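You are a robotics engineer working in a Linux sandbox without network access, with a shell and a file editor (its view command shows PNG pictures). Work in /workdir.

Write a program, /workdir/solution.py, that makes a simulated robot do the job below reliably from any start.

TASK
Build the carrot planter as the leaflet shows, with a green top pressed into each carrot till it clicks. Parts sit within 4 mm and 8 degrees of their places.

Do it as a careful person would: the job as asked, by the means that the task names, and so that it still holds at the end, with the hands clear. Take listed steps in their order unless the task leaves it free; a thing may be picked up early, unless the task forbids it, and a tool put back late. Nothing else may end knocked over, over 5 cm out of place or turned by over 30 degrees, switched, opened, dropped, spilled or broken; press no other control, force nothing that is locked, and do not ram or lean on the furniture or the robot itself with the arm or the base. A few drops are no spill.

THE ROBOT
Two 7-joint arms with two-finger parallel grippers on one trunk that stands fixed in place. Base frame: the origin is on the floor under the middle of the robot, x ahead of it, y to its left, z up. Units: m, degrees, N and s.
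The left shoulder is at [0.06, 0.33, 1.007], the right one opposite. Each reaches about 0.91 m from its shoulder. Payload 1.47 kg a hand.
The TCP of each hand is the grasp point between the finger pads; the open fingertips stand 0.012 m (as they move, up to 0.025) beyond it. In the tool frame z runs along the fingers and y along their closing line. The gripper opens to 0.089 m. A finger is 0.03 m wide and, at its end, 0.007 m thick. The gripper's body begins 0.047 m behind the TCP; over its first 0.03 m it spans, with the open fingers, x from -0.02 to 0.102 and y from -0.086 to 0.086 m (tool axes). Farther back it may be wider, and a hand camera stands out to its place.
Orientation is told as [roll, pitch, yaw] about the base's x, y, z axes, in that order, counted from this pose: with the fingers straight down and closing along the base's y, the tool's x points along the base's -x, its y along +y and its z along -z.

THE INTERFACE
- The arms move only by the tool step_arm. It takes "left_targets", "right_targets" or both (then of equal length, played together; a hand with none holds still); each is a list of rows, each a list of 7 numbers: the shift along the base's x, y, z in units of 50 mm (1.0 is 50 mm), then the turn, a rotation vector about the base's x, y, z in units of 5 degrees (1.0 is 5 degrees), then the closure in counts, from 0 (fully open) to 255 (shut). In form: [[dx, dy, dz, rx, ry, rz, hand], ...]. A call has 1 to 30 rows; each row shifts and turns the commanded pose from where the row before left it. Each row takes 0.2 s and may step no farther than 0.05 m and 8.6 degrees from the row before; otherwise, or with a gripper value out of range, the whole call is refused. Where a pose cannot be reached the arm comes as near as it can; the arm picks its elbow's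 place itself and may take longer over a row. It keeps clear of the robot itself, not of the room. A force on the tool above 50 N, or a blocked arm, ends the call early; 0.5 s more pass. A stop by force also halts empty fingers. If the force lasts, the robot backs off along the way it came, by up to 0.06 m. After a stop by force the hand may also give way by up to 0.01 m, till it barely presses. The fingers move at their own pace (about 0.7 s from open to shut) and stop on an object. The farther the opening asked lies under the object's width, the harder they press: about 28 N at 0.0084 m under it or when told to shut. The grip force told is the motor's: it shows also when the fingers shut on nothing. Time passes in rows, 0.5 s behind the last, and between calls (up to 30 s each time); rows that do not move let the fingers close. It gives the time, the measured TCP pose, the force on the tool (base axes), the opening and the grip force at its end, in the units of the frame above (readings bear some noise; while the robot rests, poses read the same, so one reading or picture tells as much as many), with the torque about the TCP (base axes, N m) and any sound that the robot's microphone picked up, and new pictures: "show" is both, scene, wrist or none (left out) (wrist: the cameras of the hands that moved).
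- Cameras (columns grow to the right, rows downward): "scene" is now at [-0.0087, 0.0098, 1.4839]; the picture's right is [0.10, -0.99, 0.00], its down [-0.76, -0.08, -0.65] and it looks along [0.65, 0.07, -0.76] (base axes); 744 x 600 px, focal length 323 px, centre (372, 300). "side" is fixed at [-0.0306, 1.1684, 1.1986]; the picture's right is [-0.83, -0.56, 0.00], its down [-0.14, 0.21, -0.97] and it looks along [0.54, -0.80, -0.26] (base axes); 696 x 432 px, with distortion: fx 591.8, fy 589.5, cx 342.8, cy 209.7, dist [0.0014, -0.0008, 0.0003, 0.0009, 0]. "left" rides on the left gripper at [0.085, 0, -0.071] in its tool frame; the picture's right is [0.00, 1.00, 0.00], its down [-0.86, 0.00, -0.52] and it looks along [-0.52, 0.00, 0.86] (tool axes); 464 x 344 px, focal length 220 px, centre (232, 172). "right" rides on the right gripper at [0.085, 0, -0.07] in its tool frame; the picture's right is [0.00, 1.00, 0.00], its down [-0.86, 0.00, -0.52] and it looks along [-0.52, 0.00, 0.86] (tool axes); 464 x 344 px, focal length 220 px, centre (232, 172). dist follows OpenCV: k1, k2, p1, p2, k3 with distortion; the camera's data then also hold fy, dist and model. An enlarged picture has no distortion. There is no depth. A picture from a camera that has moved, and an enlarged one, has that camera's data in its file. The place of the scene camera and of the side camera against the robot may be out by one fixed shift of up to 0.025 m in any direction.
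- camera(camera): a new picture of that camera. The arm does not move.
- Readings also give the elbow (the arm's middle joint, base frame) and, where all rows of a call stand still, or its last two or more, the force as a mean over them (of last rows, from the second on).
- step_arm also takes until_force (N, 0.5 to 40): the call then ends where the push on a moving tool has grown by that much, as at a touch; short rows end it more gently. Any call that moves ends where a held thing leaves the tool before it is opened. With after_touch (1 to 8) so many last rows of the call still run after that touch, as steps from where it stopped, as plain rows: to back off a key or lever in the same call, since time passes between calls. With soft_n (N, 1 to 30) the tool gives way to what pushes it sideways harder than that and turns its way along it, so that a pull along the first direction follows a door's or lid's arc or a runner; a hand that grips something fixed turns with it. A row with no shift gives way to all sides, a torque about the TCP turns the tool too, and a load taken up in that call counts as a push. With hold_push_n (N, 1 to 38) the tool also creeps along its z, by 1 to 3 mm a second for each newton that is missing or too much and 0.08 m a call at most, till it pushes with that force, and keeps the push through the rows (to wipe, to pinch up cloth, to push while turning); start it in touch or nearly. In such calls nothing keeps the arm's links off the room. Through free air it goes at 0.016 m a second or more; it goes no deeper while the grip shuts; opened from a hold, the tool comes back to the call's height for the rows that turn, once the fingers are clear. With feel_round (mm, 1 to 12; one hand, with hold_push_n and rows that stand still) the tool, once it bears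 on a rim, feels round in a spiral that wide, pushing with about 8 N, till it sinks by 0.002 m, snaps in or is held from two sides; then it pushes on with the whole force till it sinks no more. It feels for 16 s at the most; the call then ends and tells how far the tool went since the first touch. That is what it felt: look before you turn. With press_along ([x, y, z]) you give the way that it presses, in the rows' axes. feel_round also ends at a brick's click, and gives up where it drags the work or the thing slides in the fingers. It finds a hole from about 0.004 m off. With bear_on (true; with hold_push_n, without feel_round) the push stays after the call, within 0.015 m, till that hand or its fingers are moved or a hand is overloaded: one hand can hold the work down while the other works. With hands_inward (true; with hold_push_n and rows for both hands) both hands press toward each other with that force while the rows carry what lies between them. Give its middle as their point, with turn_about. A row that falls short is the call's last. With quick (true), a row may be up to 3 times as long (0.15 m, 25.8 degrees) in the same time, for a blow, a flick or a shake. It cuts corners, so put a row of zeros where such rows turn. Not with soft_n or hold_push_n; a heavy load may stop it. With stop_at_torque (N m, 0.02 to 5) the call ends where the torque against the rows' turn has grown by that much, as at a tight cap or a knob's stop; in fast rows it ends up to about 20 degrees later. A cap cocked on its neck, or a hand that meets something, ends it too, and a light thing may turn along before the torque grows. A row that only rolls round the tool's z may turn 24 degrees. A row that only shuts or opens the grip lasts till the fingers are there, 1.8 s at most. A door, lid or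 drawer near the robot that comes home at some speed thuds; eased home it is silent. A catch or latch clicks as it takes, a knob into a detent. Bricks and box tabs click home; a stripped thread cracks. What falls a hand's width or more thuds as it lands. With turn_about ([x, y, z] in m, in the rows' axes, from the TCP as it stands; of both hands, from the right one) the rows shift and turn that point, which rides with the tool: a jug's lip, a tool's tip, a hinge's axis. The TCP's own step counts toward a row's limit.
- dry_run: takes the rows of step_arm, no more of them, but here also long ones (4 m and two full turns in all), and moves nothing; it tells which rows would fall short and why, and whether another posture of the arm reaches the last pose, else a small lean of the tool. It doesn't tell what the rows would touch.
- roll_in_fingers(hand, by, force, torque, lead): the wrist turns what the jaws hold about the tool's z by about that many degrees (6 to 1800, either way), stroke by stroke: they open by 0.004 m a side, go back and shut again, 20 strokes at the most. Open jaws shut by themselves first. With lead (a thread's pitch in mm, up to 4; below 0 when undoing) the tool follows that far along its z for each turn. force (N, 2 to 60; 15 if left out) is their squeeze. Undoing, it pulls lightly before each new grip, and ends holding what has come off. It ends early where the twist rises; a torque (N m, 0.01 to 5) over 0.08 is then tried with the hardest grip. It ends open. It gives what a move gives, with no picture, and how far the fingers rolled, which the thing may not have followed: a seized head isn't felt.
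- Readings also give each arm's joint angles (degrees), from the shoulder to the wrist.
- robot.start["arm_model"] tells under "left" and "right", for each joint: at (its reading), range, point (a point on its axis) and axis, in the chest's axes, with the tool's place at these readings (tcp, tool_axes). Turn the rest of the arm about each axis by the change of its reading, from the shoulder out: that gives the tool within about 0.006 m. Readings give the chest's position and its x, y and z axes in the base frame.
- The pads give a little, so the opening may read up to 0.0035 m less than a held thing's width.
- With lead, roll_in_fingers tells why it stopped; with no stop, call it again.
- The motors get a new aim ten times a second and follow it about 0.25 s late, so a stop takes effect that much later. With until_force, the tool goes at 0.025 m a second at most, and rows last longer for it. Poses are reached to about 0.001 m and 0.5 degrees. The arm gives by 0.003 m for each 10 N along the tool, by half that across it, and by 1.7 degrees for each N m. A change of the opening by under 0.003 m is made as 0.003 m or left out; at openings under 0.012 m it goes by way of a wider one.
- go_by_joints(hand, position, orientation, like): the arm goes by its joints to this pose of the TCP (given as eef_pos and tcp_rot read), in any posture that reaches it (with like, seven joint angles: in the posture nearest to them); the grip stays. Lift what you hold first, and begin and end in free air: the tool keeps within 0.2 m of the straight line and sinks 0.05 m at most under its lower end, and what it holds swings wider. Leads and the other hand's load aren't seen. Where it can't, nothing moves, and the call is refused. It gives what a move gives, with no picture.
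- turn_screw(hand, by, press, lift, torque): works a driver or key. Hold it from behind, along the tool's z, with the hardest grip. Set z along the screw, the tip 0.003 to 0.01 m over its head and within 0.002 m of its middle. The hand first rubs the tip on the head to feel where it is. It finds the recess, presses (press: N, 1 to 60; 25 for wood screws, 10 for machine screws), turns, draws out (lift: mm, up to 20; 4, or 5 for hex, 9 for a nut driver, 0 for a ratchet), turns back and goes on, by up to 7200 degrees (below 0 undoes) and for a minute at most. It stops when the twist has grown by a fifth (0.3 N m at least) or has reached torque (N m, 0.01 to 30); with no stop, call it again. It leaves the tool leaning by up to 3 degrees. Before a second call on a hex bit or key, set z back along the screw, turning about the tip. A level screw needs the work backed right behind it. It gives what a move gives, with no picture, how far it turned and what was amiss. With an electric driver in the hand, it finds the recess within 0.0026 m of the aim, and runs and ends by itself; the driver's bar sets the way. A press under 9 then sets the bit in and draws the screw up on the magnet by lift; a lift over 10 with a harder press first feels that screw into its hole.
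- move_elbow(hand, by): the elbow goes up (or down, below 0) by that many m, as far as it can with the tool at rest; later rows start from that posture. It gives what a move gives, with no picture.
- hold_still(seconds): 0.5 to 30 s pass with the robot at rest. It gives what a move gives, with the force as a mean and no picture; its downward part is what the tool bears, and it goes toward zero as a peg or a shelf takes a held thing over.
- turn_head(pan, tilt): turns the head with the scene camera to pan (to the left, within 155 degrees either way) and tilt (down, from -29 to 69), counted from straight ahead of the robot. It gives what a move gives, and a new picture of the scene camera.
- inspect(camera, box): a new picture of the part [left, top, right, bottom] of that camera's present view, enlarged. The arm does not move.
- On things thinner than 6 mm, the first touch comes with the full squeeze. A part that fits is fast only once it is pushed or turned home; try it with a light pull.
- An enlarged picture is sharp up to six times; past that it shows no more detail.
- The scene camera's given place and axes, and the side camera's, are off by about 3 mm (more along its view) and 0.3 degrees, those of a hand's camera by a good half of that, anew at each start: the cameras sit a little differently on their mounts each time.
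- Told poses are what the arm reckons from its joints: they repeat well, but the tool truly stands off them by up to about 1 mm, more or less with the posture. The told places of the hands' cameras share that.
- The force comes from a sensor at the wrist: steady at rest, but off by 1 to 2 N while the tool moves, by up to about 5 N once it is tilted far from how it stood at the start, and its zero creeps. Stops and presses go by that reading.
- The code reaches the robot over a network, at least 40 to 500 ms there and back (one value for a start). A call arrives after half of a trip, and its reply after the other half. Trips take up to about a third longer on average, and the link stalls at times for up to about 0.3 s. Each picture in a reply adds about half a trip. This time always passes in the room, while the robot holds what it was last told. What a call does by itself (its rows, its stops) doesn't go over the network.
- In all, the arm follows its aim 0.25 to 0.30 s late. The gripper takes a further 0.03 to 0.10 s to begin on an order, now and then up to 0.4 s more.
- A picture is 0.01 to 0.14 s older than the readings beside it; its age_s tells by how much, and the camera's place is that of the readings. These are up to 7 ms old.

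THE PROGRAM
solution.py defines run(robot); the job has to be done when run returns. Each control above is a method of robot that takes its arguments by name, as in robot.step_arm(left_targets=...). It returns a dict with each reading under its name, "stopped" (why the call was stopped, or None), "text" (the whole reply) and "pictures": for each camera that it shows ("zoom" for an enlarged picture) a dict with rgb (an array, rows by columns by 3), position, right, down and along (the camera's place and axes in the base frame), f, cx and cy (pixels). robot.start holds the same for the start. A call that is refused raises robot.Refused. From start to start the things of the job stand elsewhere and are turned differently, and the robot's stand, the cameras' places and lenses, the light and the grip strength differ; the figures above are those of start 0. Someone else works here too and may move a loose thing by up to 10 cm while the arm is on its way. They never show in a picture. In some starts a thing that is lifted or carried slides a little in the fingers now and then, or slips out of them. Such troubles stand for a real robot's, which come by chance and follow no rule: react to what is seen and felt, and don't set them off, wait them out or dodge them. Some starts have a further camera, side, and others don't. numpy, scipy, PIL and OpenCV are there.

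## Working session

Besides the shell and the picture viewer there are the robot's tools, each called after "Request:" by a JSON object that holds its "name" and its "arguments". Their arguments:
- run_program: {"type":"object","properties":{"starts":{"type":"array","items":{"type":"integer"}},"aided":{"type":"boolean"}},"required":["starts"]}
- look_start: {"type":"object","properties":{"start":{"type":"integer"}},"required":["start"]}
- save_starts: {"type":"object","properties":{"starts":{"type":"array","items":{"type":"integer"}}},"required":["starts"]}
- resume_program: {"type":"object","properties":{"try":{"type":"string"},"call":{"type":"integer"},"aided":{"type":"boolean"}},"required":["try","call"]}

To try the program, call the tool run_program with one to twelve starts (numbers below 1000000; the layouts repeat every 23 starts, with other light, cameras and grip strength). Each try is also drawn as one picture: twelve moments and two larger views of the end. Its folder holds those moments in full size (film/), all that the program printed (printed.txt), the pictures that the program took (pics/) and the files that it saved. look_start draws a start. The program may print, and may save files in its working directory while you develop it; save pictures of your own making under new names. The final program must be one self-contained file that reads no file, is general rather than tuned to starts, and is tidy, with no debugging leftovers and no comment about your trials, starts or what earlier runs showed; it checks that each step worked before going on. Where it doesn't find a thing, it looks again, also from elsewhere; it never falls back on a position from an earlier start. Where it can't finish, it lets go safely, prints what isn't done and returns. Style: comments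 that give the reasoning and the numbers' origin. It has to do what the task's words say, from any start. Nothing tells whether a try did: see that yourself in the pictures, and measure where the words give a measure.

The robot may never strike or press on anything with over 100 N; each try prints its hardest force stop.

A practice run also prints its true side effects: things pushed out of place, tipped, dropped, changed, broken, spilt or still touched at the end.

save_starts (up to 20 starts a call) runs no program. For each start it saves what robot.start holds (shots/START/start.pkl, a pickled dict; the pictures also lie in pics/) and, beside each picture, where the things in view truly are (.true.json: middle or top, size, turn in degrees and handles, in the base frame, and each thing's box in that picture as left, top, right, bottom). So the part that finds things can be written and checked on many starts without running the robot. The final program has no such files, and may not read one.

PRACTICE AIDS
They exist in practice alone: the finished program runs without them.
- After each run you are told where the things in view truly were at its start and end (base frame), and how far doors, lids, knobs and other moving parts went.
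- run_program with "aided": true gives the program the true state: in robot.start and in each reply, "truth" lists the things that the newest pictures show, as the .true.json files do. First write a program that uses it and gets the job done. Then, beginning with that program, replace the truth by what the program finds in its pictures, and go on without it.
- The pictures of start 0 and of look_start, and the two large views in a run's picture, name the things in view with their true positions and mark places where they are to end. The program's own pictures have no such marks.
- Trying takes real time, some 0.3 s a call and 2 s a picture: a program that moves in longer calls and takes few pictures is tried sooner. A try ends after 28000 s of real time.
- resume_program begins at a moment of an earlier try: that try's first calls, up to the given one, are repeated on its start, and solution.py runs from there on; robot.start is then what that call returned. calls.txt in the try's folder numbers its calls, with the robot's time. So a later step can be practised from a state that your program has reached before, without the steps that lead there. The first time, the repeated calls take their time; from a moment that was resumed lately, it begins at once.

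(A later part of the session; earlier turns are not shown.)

```bash
cd /workdir; cmp solution.py dev/final_057.py && echo same; ls runs/057_start145 runs/057_start145/film; for s in $(seq 136 147); do echo "$s: $(grep -ci thud runs/057_start$s/calls.txt) thuds, $(grep -ci click runs/057_start$s/calls.txt) clicks"; done
```

```text
same
runs/057_start145:
calls.txt
film
film.png
pics
printed.txt
solution.py

runs/057_start145/film:
00_0s.png
01_31s.png
02_109s.png
03_157s.png
04_254s.png
05_354s.png
06_555s.png
07_766s.png
08_945s.png
09_1105s.png
10_1363s.png
11_1539s.png
136: 0 thuds, 0 clicks
137: 0 thuds, 0 clicks
138: 0 thuds, 0 clicks
139: 0 thuds, 0 clicks
140: 0 thuds, 0 clicks
141: 0 thuds, 0 clicks
142: 0 thuds, 0 clicks
143: 0 thuds, 0 clicks
144: 0 thuds, 0 clicks
145: 0 thuds, 0 clicks
146: 0 thuds, 0 clicks
147: 0 thuds, 0 clicks
```

View /workdir/runs/057_start145/film.png

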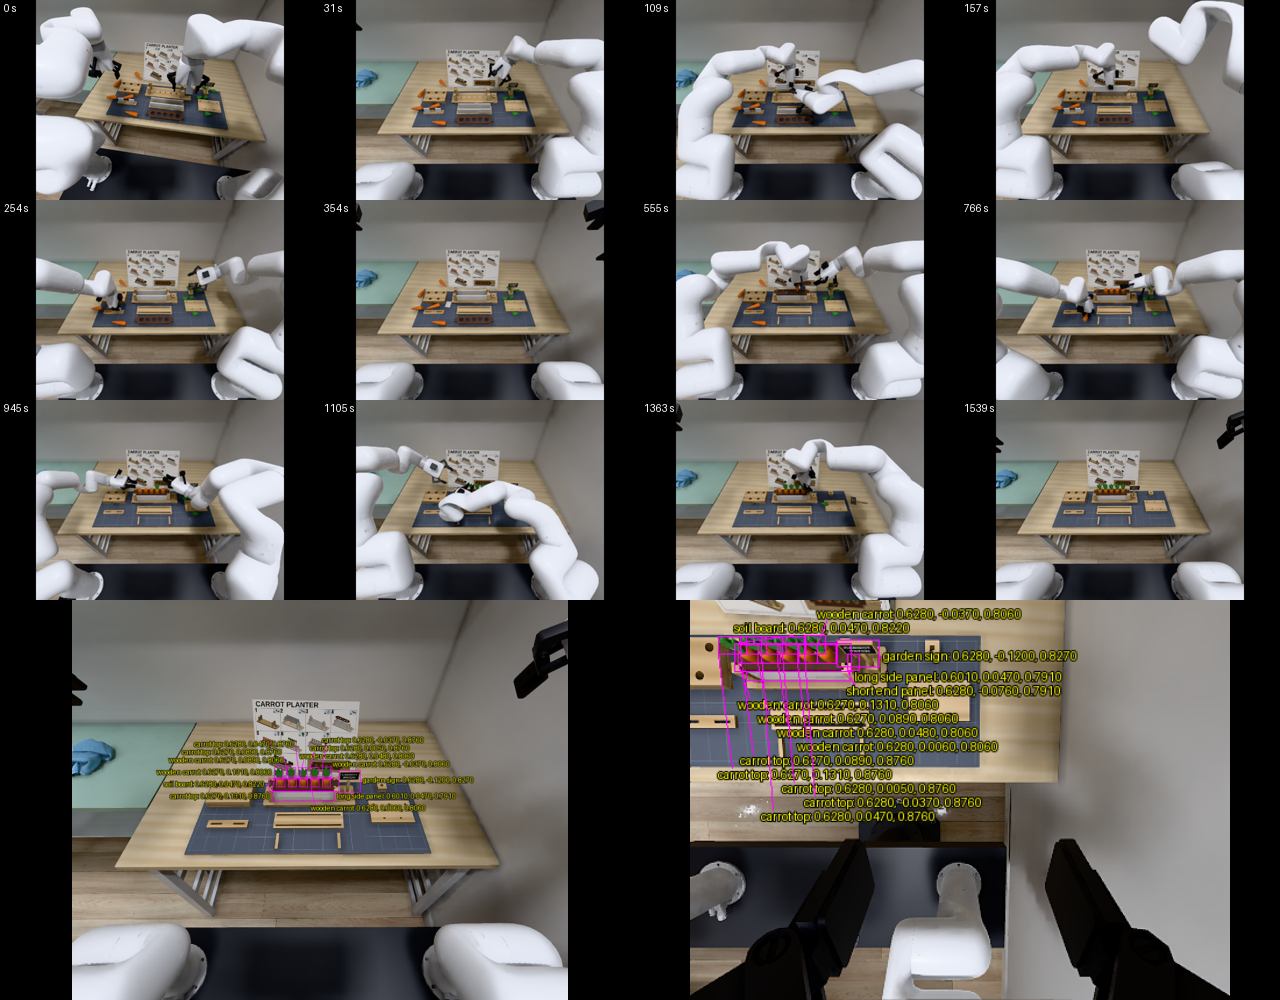

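```bash
cd /workdir && sed -n 1,470p solution.py
```

```text
"""Builds the carrot planter in the leaflet's order: side panels, end panels, soil board, carrots, tops, sign.

The mat and the racks are fixed to the table, and the planter's base stands among them. The program first
finds this "kit" in its pictures and from then on works in the kit's frame: origin on the mat where the
middle of the base belongs, x away from the robot, y to the left, z up. Lengths are in millimetres and angles
in degrees, except in the calls to the robot and in the small corrections of the pose fits (radians).
"""
import dataclasses
import functools
import itertools

import cv2
import numpy as np
from scipy.cluster.vq import kmeans2
from scipy.sparse.csgraph import dijkstra
from scipy.spatial import ConvexHull
from scipy.spatial.distance import cdist
from scipy.spatial.transform import Rotation

# ----------------------------------------------------------------------------------------------------------
# Poses and solids
# ----------------------------------------------------------------------------------------------------------

EX, EY, EZ = np.eye(3)
RANDOM = np.random.default_rng(0)


def unit(v):
    v = np.asarray(v, float)
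    return v / np.maximum(np.linalg.norm(v, axis=-1, keepdims=True), 1e-12)


def rot(axis, degrees):
    return Rotation.from_rotvec(unit(axis) * np.radians(degrees)[..., None]).as_matrix()


def axes(z, x):
    """The rotation with this z axis and with its x axis as near to x as can be."""
    z = unit(z)
    y = unit(np.cross(z, x))
    return np.column_stack([np.cross(y, z), y, z])


def pose(p=(0, 0, 0), R=np.eye(3)):
    """A 4 by 4 pose, or a stack of them."""
    T = np.zeros(np.broadcast_shapes(np.shape(p)[:-1], R.shape[:-2]) + (4, 4))
    T[..., :3, :3], T[..., :3, 3], T[..., 3, 3] = R, p, 1
    return T


def inv(T):
    return np.linalg.inv(T)


def apply(T, points):
    """The points moved by a pose, or by each of a stack of poses."""
    shift = T[..., None, :3, 3] if T.ndim > 2 else T[:3, 3]
    return np.asarray(points, float) @ T[..., :3, :3].swapaxes(-1, -2) + shift


def raised(T, height):
    return pose(height * EZ) @ T


def nudge(step):
    """The pose change made of a shift and a rotation vector (radians)."""
    return pose(step[:3], Rotation.from_rotvec(step[3:]).as_matrix())


def difference(A, B):
    """Distance and angle between two poses."""
    cos = (np.trace(A[:3, :3].T @ B[:3, :3]) - 1) / 2
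    return np.linalg.norm(A[:3, 3] - B[:3, 3]), np.degrees(np.arccos(np.clip(cos, -1, 1)))


def angle(a, b):
    return np.degrees(np.arccos(np.clip(np.sum(unit(a) * unit(b), -1), -1, 1)))


def block(centre, half, radius=0.0, R=np.eye(3)):
    """A solid: a box grown by a radius, kept as its pose with a fifth column (half sizes, radius)."""
    return np.column_stack([pose(centre, R), [*half, radius]])


def box(x, y, z):
    spans = np.array([x, y, z], float)
    return block(spans.mean(1), np.ptp(spans, axis=1) / 2)


def rod(a, b, radius, half_width=0.0):
    """A capsule from a to b, widened by half_width along x."""
    along = np.subtract(b, a) + 1e-6 * EZ
    return block(np.add(a, b) / 2, (half_width, 0, np.linalg.norm(along) / 2), radius, axes(along, EX))


def placed(T, solids):
    """The solids moved by a pose, or by each of a stack of poses."""
    frames = T[..., None, :, :] @ solids[..., :4]
    return np.concatenate([frames, np.broadcast_to(solids[..., 4:], frames.shape[:-1] + (1,))], -1)


def gaps(moving, fixed, enough=20.0):
    """For each of a stack of solid sets, its least distance from the fixed solids, up to `enough`.

    Pairs that may be near are tried along their separating axes, which never overstates the distance.
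    """
    stack = moving.reshape(-1, *moving.shape[-3:])
    least = np.full(len(stack), float(enough))
    centre = stack[..., :3, 3]
    reach = np.linalg.norm(stack[..., :3, 4], axis=-1) + stack[..., 3, 4] + enough
    span = np.einsum("bij,bj->bi", np.abs(fixed[:, :3, :3]), fixed[:, :3, 4]) + fixed[:, 3:, 4]
    low, high = (centre - reach[..., None]).min((0, 1)), (centre + reach[..., None]).max((0, 1))
    for other in fixed[np.all((fixed[:, :3, 3] + span > low) & (fixed[:, :3, 3] - span < high), 1)]:
        local, size = (centre - other[:3, 3]) @ other[:3, :3], other[:3, 4]
        outside = local - np.clip(local, -size, size)
        near = np.sum(outside ** 2, -1) < (reach + other[3, 4]) ** 2
        if not near.any():
            continue
        own, offset = stack[near], local[near]
        frame, half = own[:, :3, :3].transpose(0, 2, 1) @ other[:3, :3], own[:, :3, 4]
        back = np.einsum("nij,nj->ni", frame, offset)
        normals = unit(np.concatenate([
            frame, np.broadcast_to(np.eye(3), frame.shape), outside[near][:, None],
            (back - np.clip(back, -half, half))[:, None] @ frame,
            np.cross(frame[:, :, None], np.eye(3)).reshape(-1, 9, 3)], 1) + 1e-9)
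        apart = (np.abs(normals @ offset[..., None]) - np.abs(normals @ frame.transpose(0, 2, 1)) @ half[..., None])
        apart = (apart[..., 0] - np.abs(normals) @ size).max(1) - own[:, 3, 4] - other[3, 4]
        np.minimum.at(least, np.nonzero(near)[0], apart)
    return least.reshape(moving.shape[:-3])


def depths(points, solids):
    """How deep each point lies in the solids; below zero outside them."""
    deepest = -np.inf
    for solid in solids:
        beyond = np.abs((points - solid[:3, 3]) @ solid[:3, :3]) - solid[:3, 4]
        distance = np.linalg.norm(beyond.clip(min=0), axis=-1) + beyond.max(-1).clip(max=0)
        deepest = np.maximum(deepest, solid[3, 4] - distance)
    return deepest


def first_hit(eye, rays, solids):
    """How far each ray from the eye gets before it meets a solid. Rounded solids count as square here."""
    reach = np.full(len(rays), 1e4)
    for solid in solids:
        half, offset = solid[:3, 4] + solid[3, 4] - 0.3, eye - solid[:3, 3]
        clear = offset @ offset - half @ half
        near = np.flatnonzero(-rays @ offset > np.sqrt(clear)) if clear > 0 else np.arange(len(rays))
        start, way = (offset @ solid[:3, :3])[:, None], solid[:3, :3].T @ rays[near].T + 1e-9
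        a, b = (-half[:, None] - start) / way, (half[:, None] - start) / way
        enter, leave = np.minimum(a, b).max(0), np.maximum(a, b).min(0)
        reach[near] = np.where((enter < leave) & (enter > 0), np.minimum(enter, reach[near]), reach[near])
    return reach


def hidden(points, eye, solids):
    """Which points the solids hide from the eye. Points on a solid's near side count as seen."""
    return first_hit(eye, unit(points - eye), solids) < np.linalg.norm(points - eye, axis=1)


# ----------------------------------------------------------------------------------------------------------
# The robot's arms and grippers
# ----------------------------------------------------------------------------------------------------------

HANDS = ("left", "right")
CAMERAS = ("scene",) + HANDS
OTHER = {"left": "right", "right": "left"}
FINGERS_DOWN = np.diag([-1.0, 1.0, -1.0])

# The chain of robot.start["arm_model"], turned back to all joints at zero: the axes alternate between z and
# y, and the left arm counts its z joints the other way round.
SHOULDER = {"left": np.array([60.0, 330, 1007]), "right": np.array([60.0, -330, 1007])}
MIRROR = {"left": np.array([-1.0, 1, -1, 1, -1, 1, -1]), "right": np.ones(7)}
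UPPER_ARM, FOREARM, WRIST = np.array([[52.5, 0, 293], [-77.5, 0, 342.5], [-76, 0, 246.9]])
# Its joint ranges, with elbow and wrist cut short of where the arm folds onto itself.
JOINT_LOW = np.array([-175.0, -116, -175, 23, -175, -95, -175])
JOINT_HIGH = np.array([175.0, 118, 175, 168, 175, 135, 175])
REST = np.array([0.0, -40, 0, 95, 0, 100])

# Capsules (two ends, radius) that cover the right arm's links as pictures show them, in the frames that
# link_frames gives. The left arm is its mirror image.
CAPSULES = [
    [((0, 0, 90), (0, 0, 190), 56), ((0, 10, 190), (20, 50, 245), 50), ((20, 50, 245), (52, 45, 293), 52)],
    [((0, 0, 0), (0, -50, 0), 54), ((0, -58, 0), (-77, -58, 60), 42), ((-77, -35, 75), (-77, 0, 130), 48)],
    [((0, 0, -220), (0, 0, -130), 45), ((0, -10, -130), (0, -45, -70), 44), ((0, -45, -70), (0, -52, 3), 46)],
    [((0, 0, 0), (-76, 0, -10), 46), ((-76, 0, -10), (-76, 0, 60), 44), ((0, 0, 0), (-60, 0, 40), 42)]]
LINKS = {hand: [np.array([rod(np.multiply(a, (1, side, 1)), np.multiply(b, (1, side, 1)), r) for a, b, r in link])
                for link in CAPSULES] for hand, side in (("left", -1), ("right", 1))}
# The deck, the mast with the head, and the columns that the shoulders stand on.
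TRUNK = np.array([box((-400, 175), (-450, 450), (0, 745)), rod((-70, 0, 750), (-70, 0, 1480), 95)])
COLUMN = {hand: rod(at - 260 * EZ, at, 80)[None] for hand, at in SHOULDER.items()}

CAMERA_ON_HAND = pose((85, 0, -70.5), axes((-0.515, 0, 0.857), EY))
FULL_OPENING, EMPTY = 88.8, 1.0


def spin(axis, radians):
    c, s = np.cos(radians), np.sin(radians)
    R = np.zeros(np.shape(radians) + (3, 3))
    i, j = (axis + 1) % 3, (axis + 2) % 3
    R[..., axis, axis], R[..., i, i], R[..., j, j], R[..., i, j], R[..., j, i] = 1, c, c, -s, s
    return R


def link_frames(hand, joints):
    """Poses of upper arm, forearm (two links), wrist and tool in the robot's base frame."""
    q = np.moveaxis(np.radians(joints * MIRROR[hand]), -1, 0)
    R3 = spin(2, q[0]) @ spin(1, q[1]) @ spin(2, q[2])
    R4 = R3 @ spin(1, q[3])
    R5 = R4 @ spin(2, q[4])
    R6 = R5 @ spin(1, q[5])
    elbow = SHOULDER[hand] + R3 @ UPPER_ARM
    wrist = elbow + R4 @ FOREARM
    frames = np.tile(np.eye(4), (5, *q[0].shape, 1, 1))
    frames[..., :3, :3] = R3, R4, R5, R6, R6 @ spin(2, q[6] + np.pi)
    frames[..., :3, 3] = 0 * elbow + SHOULDER[hand], elbow, wrist, wrist, wrist + R6 @ WRIST
    return frames


def postures(hand, T):
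    """Joint angles that put the tool at T (base frame): one family, sampled over the last joint.

    The last joint fixes the wrist's place and so the elbow's bend; the elbow then has to swing round the
    line from shoulder to wrist until the forearm is square to the wrist's hinge.
    """
    q7 = np.radians(np.arange(-172, 172, 0.75))
    R6 = T[:3, :3] @ spin(2, np.pi - q7)
    line = T[:3, 3] - R6 @ WRIST - SHOULDER[hand]
    length = np.linalg.norm(line, axis=1)
    foot = (UPPER_ARM @ UPPER_ARM - FOREARM @ FOREARM + length ** 2) / (2 * length)
    height = np.sqrt(np.maximum(UPPER_ARM @ UPPER_ARM - foot ** 2, 0))
    rise = np.arctan2(height, foot) + np.arctan2(UPPER_ARM[0], UPPER_ARM[2])
    fall = np.arctan2(height, length - foot) - np.arctan2(FOREARM[0], FOREARM[2])
    line = unit(line)
    along = np.sum(line * R6[:, :, 1], 1)
    across = R6[:, :, 1] - along[:, None] * line
    cos = along / np.tan(fall) / np.maximum(np.linalg.norm(across, axis=1), 1e-9)
    k = np.repeat(np.flatnonzero((height > 0) & (np.abs(cos) <= 1)), 2)
    sin = np.sqrt(1 - cos[k] ** 2) * np.resize([1, -1], len(k))
    line, across, rise, fall, R6 = line[k], unit(across[k]), rise[k, None], fall[k, None], R6[k]
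    out = cos[k, None] * across + sin[:, None] * np.cross(line, across)
    a3, a5 = np.cos(rise) * line + np.sin(rise) * out, np.cos(fall) * line - np.sin(fall) * out
    a4, a6, a7 = np.cross(out, line), R6[:, :, 1], R6[:, :, 2]
    q1 = np.arctan2(a3[:, 1], a3[:, 0])

    def turn(a, b, about):
        return np.arctan2(np.sum(np.cross(a, b) * about, 1), np.sum(a * b, 1))

    q = np.degrees(np.column_stack([q1, np.arccos(np.clip(a3[:, 2], -1, 1)), turn(spin(2, q1) @ EY, a4, a3),
                                    rise + fall, turn(a4, a6, a5), turn(a5, a7, a6), q7[k]]))
    q = np.vstack([q, q * [1, -1, 1, 1, 1, 1, 1] + [180, 0, 180, 0, 0, 0, 0]])
    q = (q * MIRROR[hand] + 180) % 360 - 180
    return q[np.all((q > JOINT_LOW + 3) & (q < JOINT_HIGH - 3), 1)]


def knuckle_swing(opening):
    """Each finger rides on 55 mm links that stand at 40.15 degrees to the tool's z when fully open."""
    return 40.15 - np.degrees(np.arcsin((opening / 2 - 8.95) / 55))


def fingertip(opening):
    """How far the fingertips stand beyond the TCP: 12 mm when open, nearly 25 mm when about shut."""
    return 55 * np.cos(np.radians(40.15 - knuckle_swing(opening))) - 30


def finger_solids(opening):
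    """A 7 mm plate carries the pad; from 9 mm behind the tip a narrower rib makes the finger 14 mm thick."""
    y, z = opening / 2, fingertip(opening)
    one = np.array([box((-15.5, 15.5), (y, y + 7), (z - 40, z)), box((-9.5, 9.5), (y + 7, y + 14), (z - 42, z - 8.5))])
    return np.concatenate([one, placed(pose(R=rot(EZ, 180)), one)])


def palm_solids(opening):
    """The rest of the hand, measured in pictures and grown by about 2 mm: linkage, housing, camera."""
    y, z = opening / 2, fingertip(opening)
    inner, outer = (0, y + 11.5, z - 45), (0, y + 26, z - 61)
    knee = np.array([0, 35, -91]) + rot(EX, knuckle_swing(opening)) @ [0, 45, 24]
    linkage = np.array([rod(inner, outer, 7, 5), rod(inner, (0, 20, -76), 7, 9),
                        rod(outer, knee, 8, 1), rod(knee, (0, 35, -91), 8, 1)])
    housing = [block((2, 0, -68), (23, 45, 15), 8), block((0, 0, -115), (22, 33, 22), 18),
               block((-46, 0, -100), (11, 17, 19), 2), rod((0, 0, -140), (0, 0, -175), 41),
               rod((0, 45, -165), (0, -45, -165), 13), rod((85, 0, -88), (38, 0, -122), 9),
               block((91, 0, -81), (12, 13, 12), 2, CAMERA_ON_HAND[:3, :3])]
    return np.concatenate([linkage, placed(pose(R=rot(EZ, 180)), linkage), housing])


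def hand_solids(opening):
    return np.concatenate([finger_solids(opening), palm_solids(opening)])


def arm_solids(hand, frames):
    return np.concatenate([placed(frame, link) for frame, link in zip(frames, LINKS[hand])], -3)


def stretch(hand, T):
    """For tool poses in the base frame, the least distance of the wrist from the shoulder (649 at full stretch)."""
    line = T[..., :3, 3] - WRIST[2] * T[..., :3, 2] - SHOULDER[hand]
    along = np.sum(line * T[..., :3, 2], -1)
    return np.hypot(along, np.sqrt(np.sum(line ** 2, -1) - along ** 2 + 1e-6) + WRIST[0])


# ----------------------------------------------------------------------------------------------------------
# The kit and its parts. All sizes were measured in enlarged pictures taken from several sides.
# ----------------------------------------------------------------------------------------------------------

def rectangle(x, y, half_x, half_y, z):
    return np.array([(x + a * half_x, y + b * half_y, z) for a, b in ((-1, -1), (1, -1), (1, 1), (-1, 1))], float)


def circle(x, y, radius, z, corners=20):
    a = np.arange(corners) * 2 * np.pi / corners
    return np.column_stack([x + radius * np.cos(a), y + radius * np.sin(a), np.full(corners, z)])


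def turned(profile):
    """Corners of a convex lathe shape, from its (z, radius) pairs."""
    return np.vstack([circle(0, 0, radius, z, 32) for z, radius in profile])


def slab(outline, half_x):
    """Corners of a flat convex piece, from its (y, z) outline."""
    return np.array([(x, y, z) for y, z in outline for x in (-half_x, half_x)], float)


def corners(solid):
    return apply(solid[:, :4], np.array(list(itertools.product((-1, 1), repeat=3))) * solid[:3, 4])


def surface(pieces, count):
    """Random points on the outside of convex pieces, and their normals."""
    hulls = [ConvexHull(piece) for piece in pieces]
    triangles = np.vstack([hull.points[hull.simplices] for hull in hulls])
    areas = np.linalg.norm(np.cross(*np.diff(triangles, axis=1).swapaxes(0, 1)), axis=1)
    chosen = RANDOM.choice(len(areas), count, p=areas / areas.sum())
    points = np.einsum("ni,nij->nj", RANDOM.dirichlet(np.ones(3), count), triangles[chosen])
    normals = np.vstack([hull.equations[:, :3] for hull in hulls])[chosen]
    outside = np.all([((points + 0.3 * normals) @ hull.equations[:, :3].T + hull.equations[:, 3]).max(1) > 0
                      for hull in hulls], 0)
    return points[outside], normals[outside]


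def evenly(rows, count):
    """So many of the rows, each as far as can be from those before."""
    chosen, distance = [0], np.inf
    while len(chosen) < count:
        distance = np.minimum(distance, np.linalg.norm(rows - rows[chosen[-1]], axis=1))
        chosen.append(distance.argmax())
    return rows[chosen]


class Shape:
    """A thing as solids (to keep clear of), convex pieces (its outline) and closed lines on its faces."""

    def __init__(self, solids, pieces, lines):
        self.solids, self.pieces = np.array(solids), pieces
        marks = []
        for line, facing in lines:
            for a, b in zip(line, np.roll(line, -1, 0)):
                length = np.linalg.norm(b - a)
                count = max(1, int(length / (2.5 if length < 40 else 7)))
                marks += [(a + (b - a) * (i + 0.5) / count, unit(b - a), facing) for i in range(count)]
        self.marks = np.array(marks, float).reshape(-1, 3, 3)

    def marks_at(self, T):
        """Points on the lines, each with the line's direction and the face's normal, for the thing at a pose."""
        return self.marks @ T[:3, :3].T + np.outer((1, 0, 0), T[:3, 3])


TABLE_Z, BASE_Z, POST_Z, SOCKET_Z, RACK_Z = -8.0, 16.0, 82.0, 40.0, 10.0
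MIDDLE_Y, SOCKET_Y = 20.0, -147.0
HOLE_YS = 42.0 * np.arange(-2, 3)
TABLE = box((-295, 560), (-625, 625), (-70, TABLE_Z))
MAT = box((-245, 85), (-410, 410), (-30, 0))
# Wooden blocks as (x, y, half x, half y, top): the base, its socket for the sign, the racks of the side and end
# panels, the sign's stand, and the two blocks with spare holes for tops and carrots.
BLOCKS = [(0, 0, 50, 175, BASE_Z), (0, SOCKET_Y, 13.9, 13.9, SOCKET_Z), (-115, 0, 34.7, 125.3, RACK_Z),
          (-130, 290, 15.7, 72.2, RACK_Z), (45, -290, 17.7, 17.7, 22), (-77.5, -305, 50.4, 77.9, 12),
          (7.5, 305, 55, 82.4, 32)]


def blocks_shape(blocks, solids, lines):
    """Some blocks, together with further solids and lines that face upward."""
    return Shape(solids + [box((x - a, x + a), (y - b, y + b), (-20, z)) for x, y, a, b, z in blocks], [],
                 [(line, EZ) for line in lines + [rectangle(*sizes) for sizes in blocks]])


def fixtures_shape():
    solids = [TABLE, MAT] + [box((-232, -172), (y - 5, y + 5), (0, 12)) for y in (-105, 105)]
    lines = [rectangle(-80, 0, 165, 410, 0)]
    for (x, y, _, _, z), radius in zip(BLOCKS[-2:], (3.9, 10.55)):
        lines += [circle(x + 32.5 * (-1) ** i, y + 30 * i, radius, z) for i in range(-2, 3)]
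    return blocks_shape(BLOCKS[2:], solids, lines)


def base_shape():
    solids, lines = [], [rectangle(0, SOCKET_Y, 5.6, 5.6, SOCKET_Z)]
    lines += [circle(0, MIDDLE_Y + y, 6.05, BASE_Z) for y in HOLE_YS]
    post = [(15, 112), (22.35, 112), (22.35, 117.1), (29.65, 117.1), (29.65, 112), (37, 112), (37, 134), (15, 134),
            (15, 126.65), (20.05, 126.65), (20.05, 119.35), (15, 119.35)]
    for a, b in itertools.product((-1, 1), repeat=2):
        solids.append(block((26 * a, MIDDLE_Y + 123 * b, POST_Z / 2), (11, 11, POST_Z / 2)))
        lines.append(np.array([(a * x, MIDDLE_Y + b * y, POST_Z) for x, y in post]))
    return blocks_shape(BLOCKS[:2], solids, lines)


FIXTURES, BASE = fixtures_shape(), base_shape()
# The leaflet is an A3 card with a printed frame. It leans back on a prop; its origin is on the table below it.
LEAN = pose(R=rot(EY, 30))
LEAFLET = Shape([*placed(LEAN, box((-1.5, 10), (-212, 212), (3, 310))[None]),
                 box((3, 185), (-212, 212), (-5, 4)), box((90, 185), (-150, 150), (0, 150))], [],
                [(apply(LEAN, [(0, -y, low), (0, y, low), (0, y, high), (0, -y, high)]), -LEAN[:3, 0])
                 for y, low, high in ((210, 6.5, 306.5), (201, 14, 275))])
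# The table stands in a corner, with a second table on its left.
ROOM = np.array([box((-2000, 1000), (-900, -606), (-800, 2000)), box((540, 900), (-900, 2000), (-800, 2000)),
                 box((-80, 560), (625, 2000), (-70, 10)), box((-80, 560), (800, 2000), (0, 120))])


def ramp(value, low, high):
    return np.clip((value - low) / (high - low), 0, 1)


# Colour classes, from 0 to 1. Each camera is first balanced so that the kit's wood reads as WOOD.
WOOD = np.array([175, 147, 103])


def orange(r, g, b):
    """Shaded wood is nearly as saturated as a carrot, but yellower; an overexposed carrot is yellower too."""
    return ramp(g / r - 0.15 * ramp(g, 100, 140), 0.66, 0.58) * ramp(b / g, 0.56, 0.44) * ramp(r, 45, 75)


def green(r, g, b):
    return ramp(g / (np.maximum(r, b) + 3), 1.15, 1.4)


def white(r, g, b):
    """Bluer than the table, brighter and less blue than the mat."""
    return ramp(b / r, 0.74, 0.82) * ramp(b / r - r / 500, 0.88, 0.78) * ramp(r, 65, 95)


def shade(r, g, b):
    return ramp(r, 105, 80) * ramp(b / r, 1, 0.9)


def brown(r, g, b):
    """The soil board is duller than a carrot, and redder in hue (0.5 to 0.65) than the wood (up to 0.42)."""
    return ramp((r - g) / np.maximum(r - b, 1), 0.42, 0.48) * ramp(r - b, 6, 14) * ramp(r - b, 100, 80)


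def black(r, g, b):
    return ramp(np.maximum(r, np.maximum(g, b)), 60, 35)


def wooden(r, g, b):
    return ramp(b / r, 0.8, 0.7) * ramp(r, 40, 60) * ramp(np.abs(g / r - 0.8), 0.22, 0.14)


class Kind(Shape):
    """A sort of part. Its frame is the kit's when it is built in, with the origin at the middle of its foot.

    `same` are the turns about its middle that leave it looking the same, `rests` the ways it may lie about,
    and `paint` tells which of the `colours` a point of its surface has, or -1 where there is a hole.
    """

    def __init__(self, name, colours, solids, pieces, lines, same, rests, paint=lambda x, y, z: 0 * x):
        super().__init__(solids, pieces, lines)
        self.name, self.colours, self.rests = name, colours, np.array(rests)
        self.corners = np.vstack(pieces)
        self.middle = EZ * self.corners[:, 2].max() / 2
        self.radius = np.linalg.norm(self.corners - self.middle, axis=1).max()
        self.same = np.array([self.at(self.middle, R) for R in [np.eye(3)] + same])
```

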